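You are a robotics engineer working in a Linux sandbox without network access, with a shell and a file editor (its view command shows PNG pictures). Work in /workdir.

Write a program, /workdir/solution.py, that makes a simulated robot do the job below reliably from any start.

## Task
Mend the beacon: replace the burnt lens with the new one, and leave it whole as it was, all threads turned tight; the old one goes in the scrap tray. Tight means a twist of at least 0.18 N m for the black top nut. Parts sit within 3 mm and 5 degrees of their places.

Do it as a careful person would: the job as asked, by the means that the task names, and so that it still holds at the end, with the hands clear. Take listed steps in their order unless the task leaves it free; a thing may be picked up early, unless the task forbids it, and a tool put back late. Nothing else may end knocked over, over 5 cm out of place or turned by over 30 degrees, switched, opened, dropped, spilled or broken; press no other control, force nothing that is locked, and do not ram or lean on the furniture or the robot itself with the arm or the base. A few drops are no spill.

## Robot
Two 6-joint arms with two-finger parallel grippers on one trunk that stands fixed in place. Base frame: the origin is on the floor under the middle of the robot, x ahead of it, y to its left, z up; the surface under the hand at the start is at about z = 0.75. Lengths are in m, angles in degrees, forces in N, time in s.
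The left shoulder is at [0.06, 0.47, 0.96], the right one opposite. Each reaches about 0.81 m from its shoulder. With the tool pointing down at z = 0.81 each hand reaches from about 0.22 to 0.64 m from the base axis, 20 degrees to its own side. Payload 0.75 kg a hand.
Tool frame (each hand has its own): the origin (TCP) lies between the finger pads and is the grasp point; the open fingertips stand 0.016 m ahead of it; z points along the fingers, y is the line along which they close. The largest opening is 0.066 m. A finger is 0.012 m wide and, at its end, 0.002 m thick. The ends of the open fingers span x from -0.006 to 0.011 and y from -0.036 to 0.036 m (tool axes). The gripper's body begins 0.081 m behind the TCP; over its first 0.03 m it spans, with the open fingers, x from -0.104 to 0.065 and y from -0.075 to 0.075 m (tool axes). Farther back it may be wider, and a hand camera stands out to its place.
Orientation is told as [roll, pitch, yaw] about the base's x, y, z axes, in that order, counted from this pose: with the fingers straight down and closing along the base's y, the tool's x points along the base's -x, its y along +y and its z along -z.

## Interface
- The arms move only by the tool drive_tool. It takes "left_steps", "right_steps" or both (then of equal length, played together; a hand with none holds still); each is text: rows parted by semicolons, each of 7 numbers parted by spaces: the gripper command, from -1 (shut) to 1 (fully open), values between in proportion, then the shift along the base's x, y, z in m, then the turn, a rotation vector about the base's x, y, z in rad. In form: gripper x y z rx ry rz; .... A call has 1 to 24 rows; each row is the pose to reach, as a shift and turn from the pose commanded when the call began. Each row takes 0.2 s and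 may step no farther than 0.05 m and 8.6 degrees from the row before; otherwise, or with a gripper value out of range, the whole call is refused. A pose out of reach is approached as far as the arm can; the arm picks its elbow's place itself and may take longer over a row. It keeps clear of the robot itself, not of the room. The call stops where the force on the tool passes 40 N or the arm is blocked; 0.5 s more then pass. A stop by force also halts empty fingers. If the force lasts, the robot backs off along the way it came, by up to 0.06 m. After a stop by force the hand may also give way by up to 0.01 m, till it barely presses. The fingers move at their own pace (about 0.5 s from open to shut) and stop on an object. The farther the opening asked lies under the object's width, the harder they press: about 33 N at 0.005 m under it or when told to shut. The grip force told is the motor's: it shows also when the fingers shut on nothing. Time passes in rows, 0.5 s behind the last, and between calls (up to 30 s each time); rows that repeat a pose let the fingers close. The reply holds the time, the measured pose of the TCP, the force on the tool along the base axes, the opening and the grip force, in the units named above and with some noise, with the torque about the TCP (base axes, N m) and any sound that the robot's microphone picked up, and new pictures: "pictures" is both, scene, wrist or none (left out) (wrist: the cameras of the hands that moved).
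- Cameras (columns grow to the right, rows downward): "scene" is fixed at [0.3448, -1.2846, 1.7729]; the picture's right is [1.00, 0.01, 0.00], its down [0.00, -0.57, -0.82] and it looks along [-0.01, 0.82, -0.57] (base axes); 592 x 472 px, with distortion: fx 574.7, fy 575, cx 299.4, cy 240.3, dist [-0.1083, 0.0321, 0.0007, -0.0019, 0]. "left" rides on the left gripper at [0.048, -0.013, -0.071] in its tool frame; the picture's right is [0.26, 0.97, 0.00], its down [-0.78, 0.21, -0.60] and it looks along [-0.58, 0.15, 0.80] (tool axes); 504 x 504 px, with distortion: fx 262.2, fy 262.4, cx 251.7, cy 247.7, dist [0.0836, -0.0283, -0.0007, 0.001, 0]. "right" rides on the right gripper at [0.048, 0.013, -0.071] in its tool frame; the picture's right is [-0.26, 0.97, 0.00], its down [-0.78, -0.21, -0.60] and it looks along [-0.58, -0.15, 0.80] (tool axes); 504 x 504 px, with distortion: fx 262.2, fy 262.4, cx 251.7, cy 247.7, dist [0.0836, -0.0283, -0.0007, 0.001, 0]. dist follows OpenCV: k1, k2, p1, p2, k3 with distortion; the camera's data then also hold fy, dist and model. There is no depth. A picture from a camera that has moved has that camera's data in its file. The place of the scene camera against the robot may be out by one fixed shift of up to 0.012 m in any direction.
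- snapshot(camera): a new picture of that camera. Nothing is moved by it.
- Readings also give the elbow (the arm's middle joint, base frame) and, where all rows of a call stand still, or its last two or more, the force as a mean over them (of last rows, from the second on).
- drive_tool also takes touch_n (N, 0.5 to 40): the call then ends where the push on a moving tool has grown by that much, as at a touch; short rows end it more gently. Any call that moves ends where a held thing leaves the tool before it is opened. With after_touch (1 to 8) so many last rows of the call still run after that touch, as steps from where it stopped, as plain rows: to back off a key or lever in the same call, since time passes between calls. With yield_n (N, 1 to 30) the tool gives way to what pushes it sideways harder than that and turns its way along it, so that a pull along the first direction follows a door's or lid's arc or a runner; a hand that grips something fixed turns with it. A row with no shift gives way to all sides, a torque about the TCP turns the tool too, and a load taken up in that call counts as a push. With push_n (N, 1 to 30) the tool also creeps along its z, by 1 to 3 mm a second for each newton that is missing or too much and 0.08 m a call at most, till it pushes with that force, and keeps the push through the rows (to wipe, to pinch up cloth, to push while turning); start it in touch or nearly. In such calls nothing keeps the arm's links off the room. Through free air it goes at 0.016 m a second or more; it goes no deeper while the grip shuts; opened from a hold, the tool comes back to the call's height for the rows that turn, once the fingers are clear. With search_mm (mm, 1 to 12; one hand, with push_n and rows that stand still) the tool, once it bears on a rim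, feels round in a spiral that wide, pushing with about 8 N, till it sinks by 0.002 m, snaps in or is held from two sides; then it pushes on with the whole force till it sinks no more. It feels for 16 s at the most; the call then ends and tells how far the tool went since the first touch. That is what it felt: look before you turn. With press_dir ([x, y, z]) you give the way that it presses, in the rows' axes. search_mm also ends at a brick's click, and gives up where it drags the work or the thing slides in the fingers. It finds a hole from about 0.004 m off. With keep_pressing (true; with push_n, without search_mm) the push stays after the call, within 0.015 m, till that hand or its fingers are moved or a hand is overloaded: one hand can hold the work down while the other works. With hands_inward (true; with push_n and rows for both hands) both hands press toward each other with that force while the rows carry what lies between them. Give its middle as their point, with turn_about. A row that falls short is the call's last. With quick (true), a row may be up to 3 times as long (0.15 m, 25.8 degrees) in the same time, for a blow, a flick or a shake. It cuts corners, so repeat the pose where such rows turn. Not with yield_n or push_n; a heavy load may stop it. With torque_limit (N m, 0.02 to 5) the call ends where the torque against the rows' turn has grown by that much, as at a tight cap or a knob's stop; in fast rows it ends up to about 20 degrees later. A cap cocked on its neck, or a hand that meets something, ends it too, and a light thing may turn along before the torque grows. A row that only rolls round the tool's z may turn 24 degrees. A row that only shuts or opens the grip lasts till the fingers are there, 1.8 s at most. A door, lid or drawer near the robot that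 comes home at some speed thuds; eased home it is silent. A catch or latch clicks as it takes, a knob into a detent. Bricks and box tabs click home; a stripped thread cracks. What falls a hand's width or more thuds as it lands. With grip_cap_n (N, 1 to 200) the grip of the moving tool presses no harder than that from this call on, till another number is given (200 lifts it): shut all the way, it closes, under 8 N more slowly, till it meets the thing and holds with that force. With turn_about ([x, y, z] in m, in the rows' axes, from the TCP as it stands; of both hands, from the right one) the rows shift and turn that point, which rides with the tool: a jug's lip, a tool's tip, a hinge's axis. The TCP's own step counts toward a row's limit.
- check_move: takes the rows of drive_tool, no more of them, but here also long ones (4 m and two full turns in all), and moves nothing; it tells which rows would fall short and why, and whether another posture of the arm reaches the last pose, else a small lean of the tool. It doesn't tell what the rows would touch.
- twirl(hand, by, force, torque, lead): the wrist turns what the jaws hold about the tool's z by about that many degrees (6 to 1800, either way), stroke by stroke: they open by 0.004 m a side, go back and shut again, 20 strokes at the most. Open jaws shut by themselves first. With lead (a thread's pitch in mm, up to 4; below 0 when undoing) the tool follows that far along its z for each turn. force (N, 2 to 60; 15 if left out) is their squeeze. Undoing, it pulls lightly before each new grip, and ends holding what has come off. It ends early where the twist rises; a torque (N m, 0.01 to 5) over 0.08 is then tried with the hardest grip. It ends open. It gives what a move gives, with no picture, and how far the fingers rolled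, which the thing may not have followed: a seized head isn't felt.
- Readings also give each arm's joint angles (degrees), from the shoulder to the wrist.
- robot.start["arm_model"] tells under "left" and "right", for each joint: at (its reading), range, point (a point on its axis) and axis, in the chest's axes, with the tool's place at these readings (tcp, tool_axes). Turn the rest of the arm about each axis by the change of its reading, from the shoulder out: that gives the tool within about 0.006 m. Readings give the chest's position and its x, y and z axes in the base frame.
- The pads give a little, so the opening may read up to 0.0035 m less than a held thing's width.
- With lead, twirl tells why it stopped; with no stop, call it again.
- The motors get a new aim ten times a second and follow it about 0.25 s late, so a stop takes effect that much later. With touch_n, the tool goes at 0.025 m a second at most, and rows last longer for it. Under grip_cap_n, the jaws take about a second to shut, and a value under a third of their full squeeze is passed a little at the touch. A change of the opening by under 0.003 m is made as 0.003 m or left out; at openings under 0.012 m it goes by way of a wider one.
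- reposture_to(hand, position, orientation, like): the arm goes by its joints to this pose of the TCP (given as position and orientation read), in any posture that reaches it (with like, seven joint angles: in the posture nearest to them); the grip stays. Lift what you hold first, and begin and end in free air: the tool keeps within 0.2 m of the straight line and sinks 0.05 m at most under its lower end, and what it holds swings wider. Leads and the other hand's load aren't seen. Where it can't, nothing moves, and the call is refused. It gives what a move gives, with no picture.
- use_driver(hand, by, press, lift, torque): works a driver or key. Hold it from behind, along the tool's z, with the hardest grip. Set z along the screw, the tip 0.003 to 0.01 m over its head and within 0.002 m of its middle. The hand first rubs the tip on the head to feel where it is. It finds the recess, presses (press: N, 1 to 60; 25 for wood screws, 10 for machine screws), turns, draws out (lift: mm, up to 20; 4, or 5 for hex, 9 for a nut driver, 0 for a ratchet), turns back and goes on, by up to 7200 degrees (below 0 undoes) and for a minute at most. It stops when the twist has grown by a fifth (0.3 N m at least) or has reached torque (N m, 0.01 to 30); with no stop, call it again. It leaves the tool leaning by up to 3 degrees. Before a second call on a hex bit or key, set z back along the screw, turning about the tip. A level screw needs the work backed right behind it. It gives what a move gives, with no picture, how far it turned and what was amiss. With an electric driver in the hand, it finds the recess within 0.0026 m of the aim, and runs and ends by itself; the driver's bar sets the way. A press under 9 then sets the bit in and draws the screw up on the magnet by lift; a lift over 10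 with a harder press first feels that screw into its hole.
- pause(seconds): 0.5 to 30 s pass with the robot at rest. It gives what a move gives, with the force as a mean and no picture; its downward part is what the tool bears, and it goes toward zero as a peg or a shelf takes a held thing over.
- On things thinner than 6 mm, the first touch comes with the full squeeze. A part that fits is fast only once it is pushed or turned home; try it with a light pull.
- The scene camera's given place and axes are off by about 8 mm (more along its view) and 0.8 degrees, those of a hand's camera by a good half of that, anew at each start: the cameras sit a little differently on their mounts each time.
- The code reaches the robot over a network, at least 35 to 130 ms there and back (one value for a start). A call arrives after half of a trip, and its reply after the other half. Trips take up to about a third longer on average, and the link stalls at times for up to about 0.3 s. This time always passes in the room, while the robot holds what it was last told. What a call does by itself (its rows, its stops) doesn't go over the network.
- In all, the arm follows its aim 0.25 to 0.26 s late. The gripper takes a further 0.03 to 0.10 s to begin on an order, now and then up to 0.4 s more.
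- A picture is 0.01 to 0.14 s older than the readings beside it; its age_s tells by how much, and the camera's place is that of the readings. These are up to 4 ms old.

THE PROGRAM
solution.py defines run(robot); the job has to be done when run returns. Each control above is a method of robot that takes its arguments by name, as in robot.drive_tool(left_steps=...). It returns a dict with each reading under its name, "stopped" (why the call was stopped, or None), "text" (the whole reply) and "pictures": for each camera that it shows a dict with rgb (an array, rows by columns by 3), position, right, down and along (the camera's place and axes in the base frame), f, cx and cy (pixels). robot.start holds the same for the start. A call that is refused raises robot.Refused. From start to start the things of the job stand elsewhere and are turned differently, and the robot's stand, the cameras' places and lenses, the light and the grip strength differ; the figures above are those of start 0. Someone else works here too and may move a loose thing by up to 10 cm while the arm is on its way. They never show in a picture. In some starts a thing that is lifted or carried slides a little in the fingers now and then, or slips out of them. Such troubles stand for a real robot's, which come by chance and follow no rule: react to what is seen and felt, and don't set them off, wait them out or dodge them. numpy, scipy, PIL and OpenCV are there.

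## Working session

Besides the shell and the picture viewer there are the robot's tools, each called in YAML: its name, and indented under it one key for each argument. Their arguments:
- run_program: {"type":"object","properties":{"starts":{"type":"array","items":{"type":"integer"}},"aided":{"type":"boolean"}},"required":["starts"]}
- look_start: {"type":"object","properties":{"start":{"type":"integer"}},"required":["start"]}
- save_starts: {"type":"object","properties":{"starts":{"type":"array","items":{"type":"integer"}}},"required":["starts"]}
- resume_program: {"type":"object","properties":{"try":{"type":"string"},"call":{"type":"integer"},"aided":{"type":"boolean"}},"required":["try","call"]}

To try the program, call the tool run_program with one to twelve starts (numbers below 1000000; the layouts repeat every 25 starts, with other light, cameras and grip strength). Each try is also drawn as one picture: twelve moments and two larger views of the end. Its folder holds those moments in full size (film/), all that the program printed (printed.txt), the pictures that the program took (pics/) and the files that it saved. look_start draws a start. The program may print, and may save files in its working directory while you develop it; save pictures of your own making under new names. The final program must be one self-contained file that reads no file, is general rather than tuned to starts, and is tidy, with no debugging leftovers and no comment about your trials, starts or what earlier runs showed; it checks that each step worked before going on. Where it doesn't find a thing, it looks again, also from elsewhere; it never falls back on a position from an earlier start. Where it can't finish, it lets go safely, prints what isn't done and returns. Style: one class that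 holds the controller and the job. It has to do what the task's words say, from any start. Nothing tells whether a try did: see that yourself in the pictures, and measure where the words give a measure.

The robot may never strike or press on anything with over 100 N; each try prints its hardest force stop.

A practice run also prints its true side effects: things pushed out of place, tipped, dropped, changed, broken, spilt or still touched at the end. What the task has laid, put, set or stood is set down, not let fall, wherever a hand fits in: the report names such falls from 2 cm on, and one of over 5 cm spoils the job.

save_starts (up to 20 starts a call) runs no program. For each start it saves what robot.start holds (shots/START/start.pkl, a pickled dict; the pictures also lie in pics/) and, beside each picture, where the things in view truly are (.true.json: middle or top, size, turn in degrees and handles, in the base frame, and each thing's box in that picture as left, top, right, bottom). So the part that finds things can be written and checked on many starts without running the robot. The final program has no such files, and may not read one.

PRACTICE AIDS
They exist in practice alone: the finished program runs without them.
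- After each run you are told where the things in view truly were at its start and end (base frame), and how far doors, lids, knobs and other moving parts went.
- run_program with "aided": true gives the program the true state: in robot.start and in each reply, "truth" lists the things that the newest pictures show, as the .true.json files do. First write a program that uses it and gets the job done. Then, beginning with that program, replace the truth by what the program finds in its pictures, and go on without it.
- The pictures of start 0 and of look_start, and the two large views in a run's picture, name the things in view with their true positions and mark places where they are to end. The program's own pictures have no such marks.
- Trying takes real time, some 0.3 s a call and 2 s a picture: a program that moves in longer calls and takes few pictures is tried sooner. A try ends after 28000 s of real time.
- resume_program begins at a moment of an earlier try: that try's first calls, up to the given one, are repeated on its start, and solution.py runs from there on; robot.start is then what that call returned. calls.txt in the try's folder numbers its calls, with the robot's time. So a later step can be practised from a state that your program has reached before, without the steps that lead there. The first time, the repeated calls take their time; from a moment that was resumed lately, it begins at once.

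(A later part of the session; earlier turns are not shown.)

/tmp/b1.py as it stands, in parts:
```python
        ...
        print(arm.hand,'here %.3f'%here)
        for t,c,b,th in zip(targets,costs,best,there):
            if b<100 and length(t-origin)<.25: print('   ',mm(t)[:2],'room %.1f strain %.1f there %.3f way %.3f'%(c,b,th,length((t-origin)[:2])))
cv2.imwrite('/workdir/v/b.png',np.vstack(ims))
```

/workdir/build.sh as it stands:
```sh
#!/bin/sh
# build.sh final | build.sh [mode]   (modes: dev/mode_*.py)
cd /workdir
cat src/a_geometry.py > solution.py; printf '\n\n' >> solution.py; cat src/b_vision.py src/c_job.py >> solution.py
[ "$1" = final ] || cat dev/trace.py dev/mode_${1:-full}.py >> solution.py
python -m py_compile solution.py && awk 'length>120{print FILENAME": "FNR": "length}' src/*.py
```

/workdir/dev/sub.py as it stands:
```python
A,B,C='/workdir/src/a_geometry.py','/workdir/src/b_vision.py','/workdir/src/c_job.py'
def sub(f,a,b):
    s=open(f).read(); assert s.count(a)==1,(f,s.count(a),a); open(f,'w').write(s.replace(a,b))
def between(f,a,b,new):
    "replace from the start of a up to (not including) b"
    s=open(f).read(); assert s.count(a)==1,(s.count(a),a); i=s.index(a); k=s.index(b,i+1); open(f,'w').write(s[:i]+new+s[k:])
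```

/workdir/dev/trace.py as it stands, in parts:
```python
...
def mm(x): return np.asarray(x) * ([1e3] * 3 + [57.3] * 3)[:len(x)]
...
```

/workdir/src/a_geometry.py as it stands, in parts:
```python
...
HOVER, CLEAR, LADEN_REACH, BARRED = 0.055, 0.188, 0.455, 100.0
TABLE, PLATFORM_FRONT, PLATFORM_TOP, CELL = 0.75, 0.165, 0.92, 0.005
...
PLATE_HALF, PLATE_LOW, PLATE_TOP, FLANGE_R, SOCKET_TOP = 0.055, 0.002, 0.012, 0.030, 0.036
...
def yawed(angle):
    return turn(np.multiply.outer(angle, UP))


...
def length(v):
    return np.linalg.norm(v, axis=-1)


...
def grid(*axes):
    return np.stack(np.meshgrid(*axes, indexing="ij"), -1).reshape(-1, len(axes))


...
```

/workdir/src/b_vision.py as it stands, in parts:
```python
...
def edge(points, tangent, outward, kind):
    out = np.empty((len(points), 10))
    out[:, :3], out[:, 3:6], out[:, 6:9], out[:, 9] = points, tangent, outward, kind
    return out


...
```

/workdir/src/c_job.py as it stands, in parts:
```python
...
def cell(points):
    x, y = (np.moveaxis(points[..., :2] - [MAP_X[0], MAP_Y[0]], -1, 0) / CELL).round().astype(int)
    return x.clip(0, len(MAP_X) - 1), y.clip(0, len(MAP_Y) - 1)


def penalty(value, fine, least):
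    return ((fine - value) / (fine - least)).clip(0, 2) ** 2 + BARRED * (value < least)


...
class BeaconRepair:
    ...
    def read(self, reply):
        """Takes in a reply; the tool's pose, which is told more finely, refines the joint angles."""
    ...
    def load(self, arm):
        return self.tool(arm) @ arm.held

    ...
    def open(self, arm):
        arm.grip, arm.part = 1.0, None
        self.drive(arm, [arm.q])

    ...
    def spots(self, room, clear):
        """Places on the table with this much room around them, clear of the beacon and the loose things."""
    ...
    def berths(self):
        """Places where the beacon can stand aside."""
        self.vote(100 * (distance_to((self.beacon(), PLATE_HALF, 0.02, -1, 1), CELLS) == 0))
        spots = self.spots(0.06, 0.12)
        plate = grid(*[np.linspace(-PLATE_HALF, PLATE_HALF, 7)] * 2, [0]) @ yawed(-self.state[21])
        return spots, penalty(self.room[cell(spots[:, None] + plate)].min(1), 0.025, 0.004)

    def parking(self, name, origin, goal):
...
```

```bash
cd /workdir && for s in 210 235 226 237; do echo == $s; grep -E "carry_beacon|face_beacon|blocked|lower\(.*0.7500\) .*w 49|shut\(.*beacon" runs/029_start$s/dev.txt | cut -c1-170 | awk '/carry_beacon\(/{c=6} c-->0'; done
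```

```text
== 210
  32    80  carry_beacon([], [])
  32    80   face_beacon(left, [351 156 930] h-45 l0)
  37   102   shut(left, beacon, 200) -> True tcp-B [  1.5  -0.6 148.6] w 49.0 Fz 6.4 M 0.05
  43   122   lower(left, 0.7500) -> -0.0007 tcp-B [ -56.9 -108.3  118.0] w 49.0 Fz -14.7 M -0.03 foot-B [ -57.9 -108.0  -30.6] tilt [-0.2  0.1]
  92   222    lower(left, 0.7500) -> 0.0004 tcp-B [139.4  20.5  26.2] w 49.0 Fz -0.2 M -0.06 foot-B [138.7  21.3   0.5] tilt [0.2 0.1]
  96   226  carry_beacon([], [])
  96   226   face_beacon(left, [291  47 900] h-45 l0)
 105   238   shut(left, beacon, 200) -> True tcp-B [  2.1  -0.7 145.9] w 49.0 Fz 2.9 M 0.00
 107   246      > {} stops so far: 1 stopped in row 24 (left hand): the arm was blocked (hand on something outside); the commanded pose is now the measured one
 110   249   lower(left, 0.7500) -> 0.0016 tcp-B [ 33.1  61.8 147.3] w 49.0 Fz -13.5 M 0.00 foot-B [25.1 68.2  1.8] tilt [ 2.3 -2.2]
 113   253   !!! carry_beacon RuntimeError('the beacon met something') 
 130   295  carry_beacon([], [])
 130   295   face_beacon(left, [319 109 900] h-113 l0)
 141   316   shut(left, beacon, 200) -> True tcp-B [ -1.0  -1.5 149.0] w 48.6 Fz 2.2 M -0.05
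 249   504    face_beacon(left, [353 158 937] h-45 l0)
 268   536    face_beacon(left, [355 156 905] h-45 l0)
 288   564    lower(left, 0.7500) -> 0.0013 tcp-B [ 58.0 112.3  21.3] w 49.0 Fz -0.4 M 0.00 foot-B [ 55.4 113.3   1.4] tilt [ 0.2 -0.1]
== 235
  31    70  carry_beacon([], [])
  31    70   face_beacon(left, [350 156 930] h-45 l0)
  36    88   shut(left, beacon, 200) -> True tcp-B [  1.8  -1.4 149.9] w 49.0 Fz 4.4 M -0.06
  47   110   lower(left, 0.7500) -> 0.0016 tcp-B [  61.0 -105.2  121.1] w 49.0 Fz -13.7 M -0.02 foot-B [ 52.6 -96.1 -28.3] tilt [ 2.5 -2.9]
  97   210  carry_beacon([], [])
  97   210   face_beacon(left, [404  56 900] h-45 l0)
 104   222   shut(left, beacon, 200) -> True tcp-B [  1.9  -1.4 151.8] w 49.0 Fz 1.0 M -0.06
 106   227      > {} stops so far: 1 stopped in row 10 (left hand): the arm was blocked; the commanded pose is now the measured one
 109   230   lower(left, 0.7500) -> 0.0002 tcp-B [ -7.3  10.7 151.9] w 49.0 Fz -14.2 M 0.00 foot-B [-13.5  17.1   0.4] tilt [ 1.6 -1.9]
 112   233   !!! carry_beacon RuntimeError('the beacon met something') 
 130   276  carry_beacon([], [])
 130   276   face_beacon(left, [393  69 900] h-45 l0)
 136   292   shut(left, beacon, 200) -> True tcp-B [  1.9  -1.2 149.5] w 49.0 Fz 4.8 M 0.08
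 139   301      > {} stops so far: 2 stopped in row 3 (left hand): the arm was blocked; the commanded pose is now the measured one
 149   313   !!! carry_beacon RuntimeError('the beacon met something') 
 168   357  carry_beacon([], [])
 168   357   face_beacon(left, [357 139 900] h-68 l0)
 180   376   shut(left, beacon, 200) -> True tcp-B [  0.6  -1.2 145.6] w 48.0 Fz 5.1 M 0.17
 272   542    face_beacon(left, [349 155 937] h22 l0)
 295   574    face_beacon(left, [351 154 906] h-45 l0)
 310   597    lower(left, 0.7500) -> -0.0009 tcp-B [   0.7 -126.1   18.0] w 49.0 Fz 0.2 M 0.03 foot-B [   0.7 -125.0   -1.0] tilt [-0.1  0.0]
== 226
  31    75  carry_beacon([], [])
  31    75   face_beacon(right, [354  35 930] h68 l20)
  44   105   shut(right, beacon, 200) -> True tcp-B [ -1.5  -2.1 149.7] w 47.6 Fz 0.4 M 0.02
  97   216  carry_beacon([], [])
  97   216   face_beacon(right, [471 -50 900] h45 l10)
 110   234   shut(right, beacon, 200) -> True tcp-B [ -0.3   1.3 152.8] w 48.8 Fz -1.2 M 0.05
 256   463    face_beacon(left, [357  44 937] h-68 l0)
 278   498    face_beacon(left, [358  43 905] h-68 l0)
 298   527    lower(left, 0.7500) -> -0.0005 tcp-B [ 13.8 123.7  26.2] w 49.1 Fz 0.4 M -0.02 foot-B [ 11.5 124.6  -0.4] tilt [0.1 0.2]
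== 237
  33    83  carry_beacon([], [])
  33    83   face_beacon(left, [391 179 930] h-45 l0)
  42   111   shut(left, beacon, 200) -> True tcp-B [  0.9  -1.3 146.9] w 48.8 Fz 0.9 M 0.04
 103   244    lower(left, 0.7500) -> -0.0019 tcp-B [   1.3 -138.9   28.9] w 49.0 Fz 0.7 M 0.00 foot-B [   0.1 -135.6   -1.7] tilt [-0.1 -0.3]
 107   248  carry_beacon([], [])
 107   248   face_beacon(left, [290 246 900] h-45 l0)
 112   256   shut(left, beacon, 200) -> True tcp-B [  1.6  -1.3 149.7] w 48.3 Fz 4.8 M 0.12
 209   430    face_beacon(left, [390 182 937] h-45 l0)
 228   462    face_beacon(left, [392 180 905] h-45 l0)
 254   497    face_beacon(left, [392 180 879] h-45 l0)
```

```bash
cd /workdir && cat > /tmp/c2.py <<'E'
import pickle,sys,glob
C=pickle.load(open(glob.glob('/workdir/runs/'+sys.argv[1])[0]+'/calls.pkl','rb')); h=sys.argv[4]
for i in range(int(sys.argv[2]),int(sys.argv[3])+1):
    n,k,o=C[i-1]
    if h+'_position' not in o: continue
    rows=k.get(h+'_steps','').split(';')
    print(i,n[:5],len(rows),[round(float(x)*1e3) for x in rows[-1].split()[1:4]],'t',o['t'],[round(x*1e3) for x in o[h+'_position']],o[h+'_orientation'],o[h+'_joint angles'],'F',o[h+'_contact_force'],(o['stopped'] or '')[:70])
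E
python3 /tmp/c2.py 029_start210 37 43 left; python3 /tmp/c2.py 029_start210 105 111 left; python3 /tmp/c2.py 029_start210 141 147 left; echo; python3 /tmp/c2.py 029_start235 104 109 left;  python3 /tmp/c2.py 029_start235 136 145 left; grep -E "set_down ends" runs/029_start210/dev.txt | head -1 | cut -c1-250
```

```text
37 drive 3 [0, 0, 0] t 102.1 [350, 154, 927] [1.2, -0.2, -47.8] [48.0, 17.3, 0.0, 92.6, -1.2, 69.9, 0.6] F [0.1, -1.2, 6.4] 
38 drive 10 [5, -5, 64] t 104.7 [350, 154, 955] [1.2, 0.1, -47.9] [48.0, 15.8, 0.0, 89.1, -1.2, 75.2, 0.4] F [-0.7, -0.5, -16.1] 
39 drive 24 [-46, -80, -15] t 110.2 [308, 79, 955] [1.3, -0.1, -47.5] [58.2, 22.5, 0.0, 78.9, -1.3, 78.7, 10.9] F [-1.8, 5.3, -14.0] 
40 drive 13 [-18, -32, 3] t 113.4 [291, 46, 957] [1.3, -0.6, -47.6] [62.0, 26.1, 0.0, 72.9, -1.4, 80.8, 14.5] F [-2.0, 5.9, -15.3] 
41 drive 24 [-1, 1, -61] t 119.0 [291, 45, 904] [1.2, -0.9, -47.6] [62.1, 28.7, 0.0, 79.0, -1.4, 71.8, 14.9] F [1.4, -0.4, -12.6] 
42 drive 9 [4, 3, -13] t 120.9 [291, 46, 897] [1.1, -0.9, -47.5] [61.9, 29.0, 0.0, 80.0, -1.3, 70.5, 14.8] F [1.6, -2.3, -3.7] stopped in row 6 (left hand): the force on the tool changed by as much
43 repos 1 [] t 121.8 [291, 46, 896] [1.2, -0.7, -47.6] [62.0, 29.0, 0.0, 79.9, -1.4, 70.7, 14.8] F [-0.4, 1.4, -14.7] 
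105 drive 3 [0, 0, 0] t 238.1 [292, 46, 894] [1.0, -0.2, -47.7] [61.8, 29.5, 0.0, 79.6, -1.0, 71.0, 14.3] F [-0.7, 0.8, 2.9] 
106 drive 9 [3, -6, 66] t 240.5 [291, 47, 910] [1.5, 1.3, -47.7] [61.8, 29.5, 0.0, 76.5, -1.1, 75.7, 14.3] F [1.5, -3.6, -18.3] 
107 drive 24 [41, 78, -11] t 246.1 [323, 110, 895] [0.7, 3.2, -49.0] [54.1, 24.8, 0.0, 87.4, -0.5, 71.1, 5.2] F [-1.5, 1.7, -2.3] stopped in row 24 (left hand): the arm was blocked (hand on something 
108 repos 1 [] t 246.9 [323, 110, 895] [0.8, 3.3, -49.0] [54.1, 24.8, 0.0, 87.3, -0.5, 71.2, 5.2] F [-0.7, 0.4, -13.0] 
109 drive 4 [-1, 2, -19] t 248.2 [323, 109, 895] [0.8, 3.2, -49.0] [54.1, 24.8, 0.0, 87.3, -0.5, 71.1, 5.2] F [-0.5, -0.9, -2.7] stopped in row 2 (left hand): the force on the tool changed by as much
110 repos 1 [] t 249.1 [323, 109, 895] [0.8, 3.2, -49.0] [54.1, 24.8, 0.0, 87.3, -0.5, 71.1, 5.2] F [-0.4, 0.0, -13.5] 
111 repos 1 [] t 249.9 [323, 109, 895] [0.8, 3.2, -49.0] [54.2, 24.8, 0.0, 87.3, -0.6, 71.1, 5.2] F [0.0, -1.4, -6.7] 
141 drive 3 [0, 0, 0] t 316.0 [319, 108, 897] [0.7, 0.7, -114.6] [54.9, 22.3, 0.0, 91.0, -1.1, 66.5, -59.3] F [-0.5, -1.4, 2.2] 
142 drive 10 [4, -5, 55] t 318.8 [318, 108, 924] [0.4, 0.6, -114.4] [54.9, 20.4, 0.0, 88.4, -0.9, 71.2, -59.3] F [-0.4, -0.9, -16.7] 
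143 drive 17 [29, 50, -5] t 322.9 [350, 152, 929] [1.1, 0.8, -114.5] [48.2, 17.1, 0.0, 92.4, -1.3, 69.8, -65.9] F [3.4, -4.1, -14.6] 
144 drive 19 [1, -1, -56] t 327.2 [352, 154, 898] [0.8, 0.9, -114.8] [47.9, 19.5, 0.0, 95.2, -1.3, 64.9, -66.4] F [1.0, -0.3, -4.4] stopped in row 16 (left hand): the force on the tool changed by as muc
145 repos 1 [] t 328.0 [351, 154, 898] [0.7, 1.0, -114.8] [47.9, 19.5, 0.0, 95.2, -1.4, 65.0, -66.4] F [-0.6, 1.3, -13.9] 
146 repos 1 [] t 328.9 [352, 154, 898] [0.8, 1.0, -114.8] [47.9, 19.5, 0.0, 95.2, -1.4, 64.9, -66.4] F [1.6, -0.2, -3.7] 
147 drive 1 [0, 0, 0] t 329.9 [352, 154, 898] [0.8, 1.0, -114.8] [47.9, 19.5, 0.0, 95.2, -1.4, 64.9, -66.4] F [0.8, 0.2, 0.2] 

104 drive 3 [0, 0, 0] t 221.5 [405, 54, 900] [1.2, -0.1, -47.2] [50.8, 41.6, 0.0, 57.0, -1.3, 81.3, 3.8] F [0.4, -2.0, 1.0] 
105 drive 10 [1, -1, 55] t 224.0 [405, 54, 922] [1.3, 0.6, -47.0] [50.8, 41.6, 0.0, 52.8, -1.3, 86.4, 3.9] F [1.0, -1.8, -16.2] 
106 drive 24 [-42, 79, -14] t 226.6 [395, 67, 900] [1.2, 2.5, -47.4] [50.7, 39.9, 0.0, 60.2, -1.1, 82.5, 3.4] F [-0.6, 2.5, -2.7] stopped in row 10 (left hand): the arm was blocked; the commanded pose
107 repos 1 [] t 227.4 [395, 67, 900] [1.3, 2.6, -47.4] [50.7, 40.0, 0.0, 60.1, -1.2, 82.6, 3.4] F [-1.6, 1.5, -14.2] 
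108 drive 4 [-1, 1, -19] t 228.8 [396, 66, 900] [1.3, 2.3, -47.4] [50.7, 40.0, 0.0, 60.1, -1.2, 82.4, 3.4] F [2.4, 0.0, -2.7] stopped in row 2 (left hand): the force on the tool changed by as much
109 repos 1 [] t 229.6 [396, 66, 900] [1.3, 2.4, -47.4] [50.7, 40.0, 0.0, 60.1, -1.2, 82.4, 3.4] F [-0.8, 1.9, -14.2] 
136 drive 3 [0, 0, 0] t 292.4 [396, 67, 897] [1.2, 0.0, -47.4] [50.7, 38.0, 0.0, 64.1, -1.2, 78.0, 3.5] F [-0.3, -0.9, 4.8] 
137 drive 10 [4, -5, 73] t 295.0 [395, 68, 914] [1.3, 1.2, -47.4] [50.7, 37.9, 0.0, 60.9, -1.2, 82.6, 3.4] F [2.9, -2.5, -16.5] 
138 drive 24 [-41, 81, -13] t 300.3 [354, 140, 904] [1.0, 2.1, -48.1] [48.7, 22.6, 0.0, 88.9, -1.0, 70.6, 0.9] F [11.3, -16.6, -12.6] 
139 drive 5 [-2, 10, -2] t 301.4 [352, 146, 903] [1.0, 2.5, -48.3] [48.4, 22.0, 0.0, 90.2, -1.1, 70.4, 0.5] F [0.1, 1.9, -4.2] stopped in row 3 (left hand): the arm was blocked; the commanded pose 
140 repos 1 [] t 302.1 [352, 145, 903] [1.0, 2.5, -48.3] [48.4, 22.1, 0.0, 90.1, -1.1, 70.4, 0.5] F [0.3, 1.0, -15.1] 
141 drive 7 [-1, 2, -23] t 303.7 [354, 144, 901] [1.0, 1.9, -48.2] [48.4, 22.3, 0.0, 90.2, -1.1, 69.6, 0.5] F [1.5, -1.6, -5.8] stopped in row 4 (left hand): the force on the tool changed by as much
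142 repos 1 [] t 304.5 [354, 143, 901] [1.0, 1.8, -48.3] [48.4, 22.3, 0.0, 90.2, -1.1, 69.4, 0.5] F [-0.9, 0.1, -14.0] 
143 drive 6 [-1, 1, -21] t 306.0 [356, 142, 901] [1.0, 1.1, -48.3] [48.4, 22.3, 0.0, 90.2, -1.1, 68.6, 0.5] F [2.6, -2.4, -1.0] stopped in row 3 (left hand): the force on the tool changed by as much
144 repos 1 [] t 306.8 [356, 142, 901] [1.0, 1.1, -48.3] [48.4, 22.3, 0.0, 90.2, -1.1, 68.6, 0.5] F [-1.1, -0.9, -14.4] 
145 drive 5 [-2, 2, -21] t 308.4 [358, 140, 900] [1.0, 0.3, -48.3] [48.4, 22.3, 0.0, 90.3, -1.1, 67.8, 0.5] F [1.7, -0.9, -3.1] stopped in row 4 (left hand): the force on the tool changed by as much
  96   226   set_down ends -> None tray [ 356.9 -109.3  764.0] true [ 357.0 -109.0  764.0] new [428.5  69.7 765.3] true [427.0  66.0 766.0]
```

```bash
cd /workdir && python3 - <<'E'
exec(open('dev/sub.py').read())
sub(C,'''        """Places where the beacon can stand aside."""
''','''        """Places where the beacon can stand aside; a corner of its plate may jut out over the table's front edge."""
''')
sub(C,'''        plate = grid(*[np.linspace(-PLATE_HALF, PLATE_HALF, 7)] * 2, [0]) @ yawed(-self.state[21])
        return spots, penalty(self.room[cell(spots[:, None] + plate)].min(1), 0.025, 0.004)
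''','''        plate = spots[:, None] + grid(*[np.linspace(-PLATE_HALF, PLATE_HALF, 7)] * 2, [0]) @ yawed(-self.state[21])
        juts = (PLATFORM_FRONT + 0.015 < plate[..., 0]) & (plate[..., 0] < self.corner[0] + 0.025)
        return spots, penalty((self.room[cell(plate)] + juts).min(1), 0.025, 0.004)
''')
s=open('/tmp/b1.py').read()
s=s.replace("""        for t,c,b,th in zip(targets,costs,best,there):
            if b<100 and length(t-origin)<.25: print('   ',mm(t)[:2],'room %.1f strain %.1f there %.3f way %.3f'%(c,b,th,length((t-origin)[:2])))
""","""        tot=best+2*costs+10*length(targets-origin)+np.minimum(8000*abs((there-LADEN_REACH).clip(0)**2-max(here-LADEN_REACH,0)**2),60)
        for i in np.argsort(tot)[:3]:
            if tot[i]<100: print('   ',mm(targets[i])[:2],'total %.1f room %.1f strain %.1f there %.3f way %.3f'%(tot[i],costs[i],best[i],there[i],length((targets[i]-origin)[:2])))
""")
open('/tmp/b1.py','w').write(s)
E
ls -d runs/02[5689]_start{1,10,12,35,26,210,235,226,237} 2>/dev/null; python3 /tmp/b1.py "028_start210:34:(348,157,43.6)" "029_start210:32:(348,157,43.6)" "029_start235:31:(348,157,43.6)" "025_start10:33:(348,157,43.6)" "026_start35:33:(348,157,43.6)" "029_start226:31:(357,35,21)" "029_start237:33:(390,182,7)"
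```

```text
runs/025_start1
runs/026_start26
runs/026_start35
runs/028_start210
runs/029_start210
runs/029_start226
runs/029_start235
runs/029_start237
028_start210 corner (np.float64(0.20500000000000004), np.float64(0.35500000000000076))
left here 0.425
    [270. 250.] total 2.5 room 0.2 strain 0.9 there 0.304 way 0.121
    [270.  50.] total 4.0 room 0.0 strain 0.9 there 0.470 way 0.132
    [290.  50.] total 6.9 room 0.1 strain 0.9 there 0.479 way 0.122
right here 0.690
029_start210 corner (np.float64(0.20500000000000004), np.float64(0.35500000000000076))
left here 0.425
    [270. 250.] total 2.5 room 0.2 strain 0.9 there 0.304 way 0.121
    [270.  50.] total 4.0 room 0.0 strain 0.9 there 0.470 way 0.132
    [290.  50.] total 7.1 room 0.2 strain 0.9 there 0.479 way 0.122
right here 0.690
029_start235 corner (np.float64(0.20500000000000004), np.float64(0.35500000000000076))
left here 0.425
    [290.  50.] total 7.1 room 0.2 strain 0.9 there 0.479 way 0.122
    [290.  30.] total 16.6 room 0.3 strain 0.9 there 0.496 way 0.140
    [410.  50.] total 62.9 room 0.1 strain 1.5 there 0.547 way 0.124
right here 0.690Traceback (most recent call last):
  File "/tmp/b1.py", line 4, in <module>
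    R=Replay(run); j=R.j; j.state[18:]=B[0]/1e3,B[1]/1e3,.78,np.radians(B[2]); j.stack=list(BROKEN); j.home=j.state[18:20].copy(); j.troubles=Counter()
  File "<string>", line 8, in __init__
IndexError: list index out of range
```

```bash
cd /workdir && sed -i 's/spots = self.spots(0.06, 0.12)/spots = self.spots(0.052, 0.12)/' src/c_job.py && python3 /tmp/b1.py "029_start210:32:(348,157,43.6)" "029_start235:31:(348,157,43.6)" "026_start35:33:(348,157,43.6)" "029_start226:31:(357,35,21)" "026_start26:31:(357,35,21)" "025_start1:31:(357,35,21)" "029_start237:33:(390,182,7)"; V=1 python3 dev/mock.py 10 10:2 1 12 | cut -c1-330
```

```text
029_start210 corner (np.float64(0.20500000000000004), np.float64(0.35500000000000076))
left here 0.425
    [270. 250.] total 2.5 room 0.2 strain 0.9 there 0.304 way 0.121
    [270.  50.] total 4.0 room 0.0 strain 0.9 there 0.470 way 0.132
    [290.  50.] total 7.1 room 0.2 strain 0.9 there 0.479 way 0.122
right here 0.690
029_start235 corner (np.float64(0.20500000000000004), np.float64(0.35500000000000076))
left here 0.425
    [290.  50.] total 7.1 room 0.2 strain 0.9 there 0.479 way 0.122
    [290.  30.] total 16.6 room 0.3 strain 0.9 there 0.496 way 0.140
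    [270.  10.] total 24.9 room 0.9 strain 0.9 there 0.506 way 0.166
right here 0.690
026_start35 corner (np.float64(0.20500000000000004), np.float64(0.35500000000000076))
left here 0.425
    [270. 250.] total 3.9 room 0.9 strain 0.9 there 0.304 way 0.121
    [270.  50.] total 4.0 room 0.0 strain 0.9 there 0.469 way 0.132
    [290.  50.] total 6.9 room 0.1 strain 0.9 there 0.479 way 0.122
right here 0.690
029_start226 corner (np.float64(0.2500000000000001), np.float64(0.32000000000000084))
left here 0.527
    [450. 130.] total 14.8 room 0.9 strain 1.6 there 0.518 way 0.133
    [430. 150.] total 35.0 room 0.1 strain 1.6 there 0.489 way 0.136
    [410. 150.] total 41.3 room 0.1 strain 1.6 there 0.474 way 0.127
right here 0.586
    [470. -50.] total 9.5 room 0.9 strain 3.9 there 0.587 way 0.141
    [450. -50.] total 30.5 room 0.0 strain 3.9 there 0.573 way 0.126
    [470. -70.] total 32.4 room 0.5 strain 3.9 there 0.573 way 0.154
026_start26 corner (np.float64(0.2500000000000001), np.float64(0.32500000000000084))
left here 0.527
    [450. 130.] total 14.9 room 0.9 strain 1.7 there 0.517 way 0.133
    [430. 150.] total 35.3 room 0.2 strain 1.7 there 0.489 way 0.136
    [410. 150.] total 41.6 room 0.2 strain 1.7 there 0.474 way 0.127
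right here 0.586
    [470. -50.] total 9.5 room 0.9 strain 3.9 there 0.587 way 0.141
    [450. -50.] total 30.5 room 0.0 strain 3.9 there 0.573 way 0.126
    [470. -70.] total 32.9 room 0.7 strain 3.9 there 0.573 way 0.154
025_start1 corner (np.float64(0.24500000000000008), np.float64(0.2650000000000008))
left here 0.527
    [450. 130.] total 14.8 room 0.9 strain 1.7 there 0.517 way 0.133
    [430. 150.] total 35.0 room 0.1 strain 1.7 there 0.489 way 0.136
    [410. 150.] total 41.2 room 0.0 strain 1.7 there 0.474 way 0.127
right here 0.586
    [470. -50.] total 9.5 room 0.9 strain 3.9 there 0.587 way 0.141
    [490. -70.] total 10.5 room 0.9 strain 3.9 there 0.587 way 0.169
    [450. -50.] total 30.5 room 0.0 strain 3.9 there 0.573 way 0.126
029_start237 corner (np.float64(0.20000000000000004), np.float64(0.405000000000001))
left here 0.438
    [270. 190.] total 2.1 room 0.0 strain 0.9 there 0.350 way 0.120
    [290. 250.] total 2.1 room 0.0 strain 0.9 there 0.318 way 0.121
    [270. 170.] total 2.1 room 0.0 strain 0.9 there 0.366 way 0.121
right here 0.731
10:2 ok picks 9 rows 2245 minx 143 minr 110 cpu 20 {} ['strokes l 135 l0', 'strokes l 135 l0'] {}
10 ok picks 9 rows 2241 minx 140 minr 106 cpu 20 {} ['strokes l 135 l0', 'strokes l 135 l0'] {}
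    >(271,248 h-45 l0) new:l(352,167 h-36 l0) >(392,290 h0 l0) >(349,155 h-45 l0) strokes l 135 l0 nut:l(348,156 h-45 l0) >(370,30 h-45 l0) sounder:l(349,155 h-45 l0) >(270,48 h-67 l0) red:l(349,155 h-45 l0) >(311,289 h-22 l0) burnt:l(346,157 h-22 l19) >(356,-107 h-67 l20) new:l(391,289 h-22 l0) >(349,155 h-45 l0) red:l(311,289 
1 ok picks 9 rows 2335 minx 150 minr 175 cpu 20 {} ['strokes l 135 l0', 'strokes l 135 l0'] {}
    >(271,248 h-45 l0) new:l(352,167 h-36 l0) >(392,290 h0 l0) >(349,155 h-45 l0) strokes l 135 l0 nut:l(348,156 h-45 l0) >(349,30 h-67 l0) sounder:l(349,155 h-45 l0) >(270,48 h-67 l0) red:l(349,155 h-45 l0) >(451,68 h-45 l0) burnt:l(347,158 h-67 l19) >(356,-107 h-67 l20) new:l(391,289 h-22 l0) >(349,155 h-45 l0) red:l(451,68 h-
12 ok picks 9 rows 2305 minx 150 minr 62 cpu 21 {} ['strokes l 135 l0', 'strokes l 135 l0'] {}
    >(469,-50 h44 l20) new:r(357,44 h66 l10) >(310,-69 h67 l9) >(357,35 h45 l10) strokes l 135 l0 nut:l(357,35 h-45 l0) >(430,150 h-45 l0) sounder:l(358,33 h-45 l0) >(351,169 h-22 l0) red:l(358,33 h-45 l0) >(471,89 h-22 l0) burnt:r(357,35 h67 l10) >(354,-246 h22 l10) new:r(310,-69 h67 l9) >(357,35 h67 l9) red:l(471,89 h-22 l0) >
    >(271,188 h-45 l0) new:l(389,173 h-34 l0) >(351,309 h-22 l0) >(391,180 h-45 l0) strokes l 135 l0 nut:l(389,182 h-45 l0) >(270,130 h-67 l0) sounder:l(391,180 h-45 l0) >(269,228 h-90 l0) red:l(391,180 h-45 l0) >(271,309 h-22 l0) burnt:l(391,180 h-45 l0) >(348,-10 h-67 l0) new:l(351,310 h0 l0) >(391,180 h-44 l0) red:l(271,308 h
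```

```bash
cd /workdir && python3 /tmp/b1.py "029_start235:31:(348,157,43.6)" "026_start35:33:(348,157,43.6)" > /dev/null
```

```text
(no output)
```

View /workdir/v/b.png

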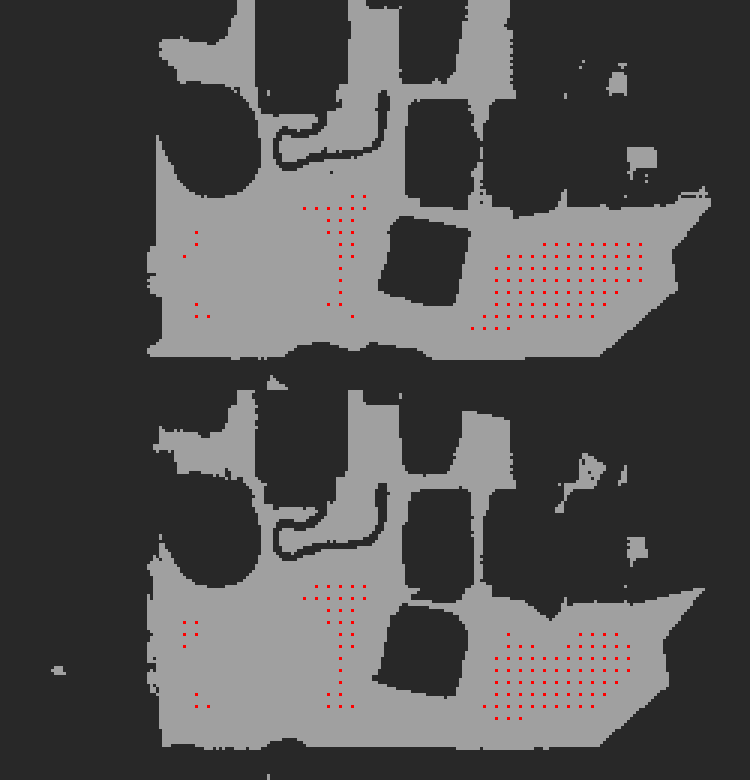

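```bash
cd /workdir && python3 - <<'E'
exec(open('dev/sub.py').read())
sub(C,"a corner of its plate may jut out over the table's front edge.","a corner of its plate may jut out over the table's edge.")
sub(C,'''        juts = (PLATFORM_FRONT + 0.015 < plate[..., 0]) & (plate[..., 0] < self.corner[0] + 0.025)
''','''        (front, side), x, y = self.corner, plate[..., 0], plate[..., 1]
        juts = (x > PLATFORM_FRONT + 0.015) & ((x < front + 0.035) | (y > side - 0.04))
''')
E
python3 /tmp/b1.py "029_start210:32:(348,157,43.6)" "029_start235:31:(348,157,43.6)" "026_start35:33:(348,157,43.6)" "029_start226:31:(357,35,21)"  "025_start1:31:(357,35,21)" "029_start237:33:(390,182,7)"; V=1 python3 dev/mock.py 10 10:2 1 12 | cut -c1-200; ./build.sh
```

```text
029_start210 corner (np.float64(0.20500000000000004), np.float64(0.35500000000000076))
left here 0.425
    [350. 290.] total 2.2 room 0.0 strain 0.9 there 0.341 way 0.133
    [370. 290.] total 2.2 room 0.0 strain 0.9 there 0.359 way 0.135
    [290. 270.] total 2.3 room 0.1 strain 0.9 there 0.305 way 0.127
right here 0.690
029_start235 corner (np.float64(0.20500000000000004), np.float64(0.35500000000000076))
left here 0.425
    [370. 290.] total 2.2 room 0.0 strain 0.9 there 0.358 way 0.135
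    [290. 270.] total 2.3 room 0.1 strain 0.9 there 0.305 way 0.127
    [270. 270.] total 2.4 room 0.1 strain 0.9 there 0.290 way 0.137
right here 0.690
026_start35 corner (np.float64(0.20500000000000004), np.float64(0.35500000000000076))
left here 0.425
    [290. 270.] total 2.2 room 0.0 strain 0.9 there 0.305 way 0.127
    [270. 250.] total 2.2 room 0.1 strain 0.9 there 0.304 way 0.121
    [370. 290.] total 2.2 room 0.0 strain 0.9 there 0.358 way 0.135
right here 0.690
029_start226 corner (np.float64(0.2500000000000001), np.float64(0.32000000000000084))
left here 0.527
    [450. 130.] total 14.8 room 0.9 strain 1.6 there 0.518 way 0.133
    [430. 150.] total 35.0 room 0.1 strain 1.6 there 0.489 way 0.136
    [410. 150.] total 41.3 room 0.1 strain 1.6 there 0.474 way 0.127
right here 0.586
    [470. -50.] total 9.5 room 0.9 strain 3.9 there 0.587 way 0.141
    [450. -50.] total 30.5 room 0.0 strain 3.9 there 0.573 way 0.126
    [470. -70.] total 32.4 room 0.5 strain 3.9 there 0.573 way 0.154
025_start1 corner (np.float64(0.24500000000000008), np.float64(0.2650000000000008))
left here 0.527
    [450. 130.] total 14.8 room 0.9 strain 1.7 there 0.517 way 0.133
    [430. 150.] total 35.0 room 0.1 strain 1.7 there 0.489 way 0.136
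    [430. 170.] total 41.2 room 0.2 strain 1.7 there 0.476 way 0.153
right here 0.586
    [470. -50.] total 9.5 room 0.9 strain 3.9 there 0.587 way 0.141
    [490. -70.] total 10.5 room 0.9 strain 3.9 there 0.587 way 0.169
    [450. -50.] total 30.5 room 0.0 strain 3.9 there 0.573 way 0.126
029_start237 corner (np.float64(0.20000000000000004), np.float64(0.405000000000001))
left here 0.438
    [270. 190.] total 2.1 room 0.0 strain 0.9 there 0.350 way 0.120
    [290. 250.] total 2.1 room 0.0 strain 0.9 there 0.318 way 0.121
    [270. 170.] total 2.1 room 0.0 strain 0.9 there 0.366 way 0.121
right here 0.731
10 ok picks 9 rows 2241 minx 140 minr 106 cpu 21 {} ['strokes l 135 l0', 'strokes l 135 l0'] {}
10:2 ok picks 9 rows 2245 minx 143 minr 110 cpu 22 {} ['strokes l 135 l0', 'strokes l 135 l0'] {}
    >(271,248 h-45 l0) new:l(352,167 h-36 l0) >(392,290 h0 l0) >(349,155 h-45 l0) strokes l 135 l0 nut:l(348,156 h-45 l0) >(349,30 h-67 l0) sounder:l(349,155 h-45 l0) >(270,48 h-67 l0) red:l(349,155 h
1 ok picks 9 rows 2335 minx 150 minr 175 cpu 21 {} ['strokes l 135 l0', 'strokes l 135 l0'] {}
    >(271,248 h-45 l0) new:l(352,167 h-36 l0) >(392,290 h0 l0) >(349,155 h-45 l0) strokes l 135 l0 nut:l(348,156 h-45 l0) >(370,30 h-45 l0) sounder:l(349,155 h-45 l0) >(270,48 h-67 l0) red:l(349,155 h
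12 ok picks 9 rows 2305 minx 150 minr 62 cpu 21 {} ['strokes l 135 l0', 'strokes l 135 l0'] {}
    >(469,-50 h44 l20) new:r(357,44 h66 l10) >(310,-69 h67 l9) >(357,35 h45 l10) strokes l 135 l0 nut:l(357,35 h-45 l0) >(430,150 h-45 l0) sounder:l(358,33 h-45 l0) >(351,169 h-22 l0) red:l(358,33 h-4
    >(271,188 h-45 l0) new:l(389,173 h-34 l0) >(351,309 h-22 l0) >(391,180 h-45 l0) strokes l 135 l0 nut:l(389,182 h-45 l0) >(270,130 h-67 l0) sounder:l(391,180 h-45 l0) >(269,228 h-90 l0) red:l(391,1
```

```bash
cd /workdir && sed -i 's/penalty((self.room\[cell(plate)\] + juts).min(1)/penalty((self.room[cell(plate)] + 0.008 * juts).min(1)/' src/c_job.py && python3 /tmp/b1.py "029_start210:32:(348,157,43.6)" "029_start235:31:(348,157,43.6)" "026_start35:33:(348,157,43.6)" && ./build.sh final && grep -n -A10 "def berths" solution.py && python3 dev/mock.py 10 12 | cut -c1-200
```

```text
029_start210 corner (np.float64(0.20500000000000004), np.float64(0.35500000000000076))
left here 0.425
    [270. 250.] total 3.4 room 0.7 strain 0.9 there 0.304 way 0.121
    [290. 270.] total 3.5 room 0.7 strain 0.9 there 0.305 way 0.127
    [350. 290.] total 3.5 room 0.7 strain 0.9 there 0.341 way 0.133
right here 0.690
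029_start235 corner (np.float64(0.20500000000000004), np.float64(0.35500000000000076))
left here 0.425
    [270. 250.] total 3.4 room 0.7 strain 0.9 there 0.304 way 0.121
    [290. 270.] total 3.5 room 0.7 strain 0.9 there 0.305 way 0.127
    [370. 290.] total 3.6 room 0.7 strain 0.9 there 0.358 way 0.135
right here 0.690
026_start35 corner (np.float64(0.20500000000000004), np.float64(0.35500000000000076))
left here 0.425
    [270. 250.] total 3.4 room 0.7 strain 0.9 there 0.304 way 0.121
    [290. 270.] total 3.5 room 0.7 strain 0.9 there 0.305 way 0.127
    [370. 290.] total 3.6 room 0.7 strain 0.9 there 0.358 way 0.135
right here 0.690
864:    def berths(self):
865-        """Places where the beacon can stand aside; a corner of its plate may jut out over the table's edge."""
866-        self.vote(100 * (distance_to((self.beacon(), PLATE_HALF, 0.02, -1, 1), CELLS) == 0))
867-        spots = self.spots(0.052, 0.12)
868-        plate = spots[:, None] + grid(*[np.linspace(-PLATE_HALF, PLATE_HALF, 7)] * 2, [0]) @ yawed(-self.state[21])
869-        (front, side), x, y = self.corner, plate[..., 0], plate[..., 1]
870-        juts = (x > PLATFORM_FRONT + 0.015) & ((x < front + 0.035) | (y > side - 0.04))
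871-        return spots, penalty((self.room[cell(plate)] + 0.008 * juts).min(1), 0.025, 0.004)
872-
873-    def parking(self, name, origin, goal):
874-        """Some places where a part may stand or lie on its way from origin to goal, and what each costs."""
12 ok picks 9 rows 2275 minx 150 minr 62 cpu 20 {} ['strokes l 135 l0', 'strokes l 135 l0'] {}
10 ok picks 9 rows 2217 minx 150 minr 106 cpu 22 {} ['strokes l 135 l0', 'strokes l 135 l0'] {}
```

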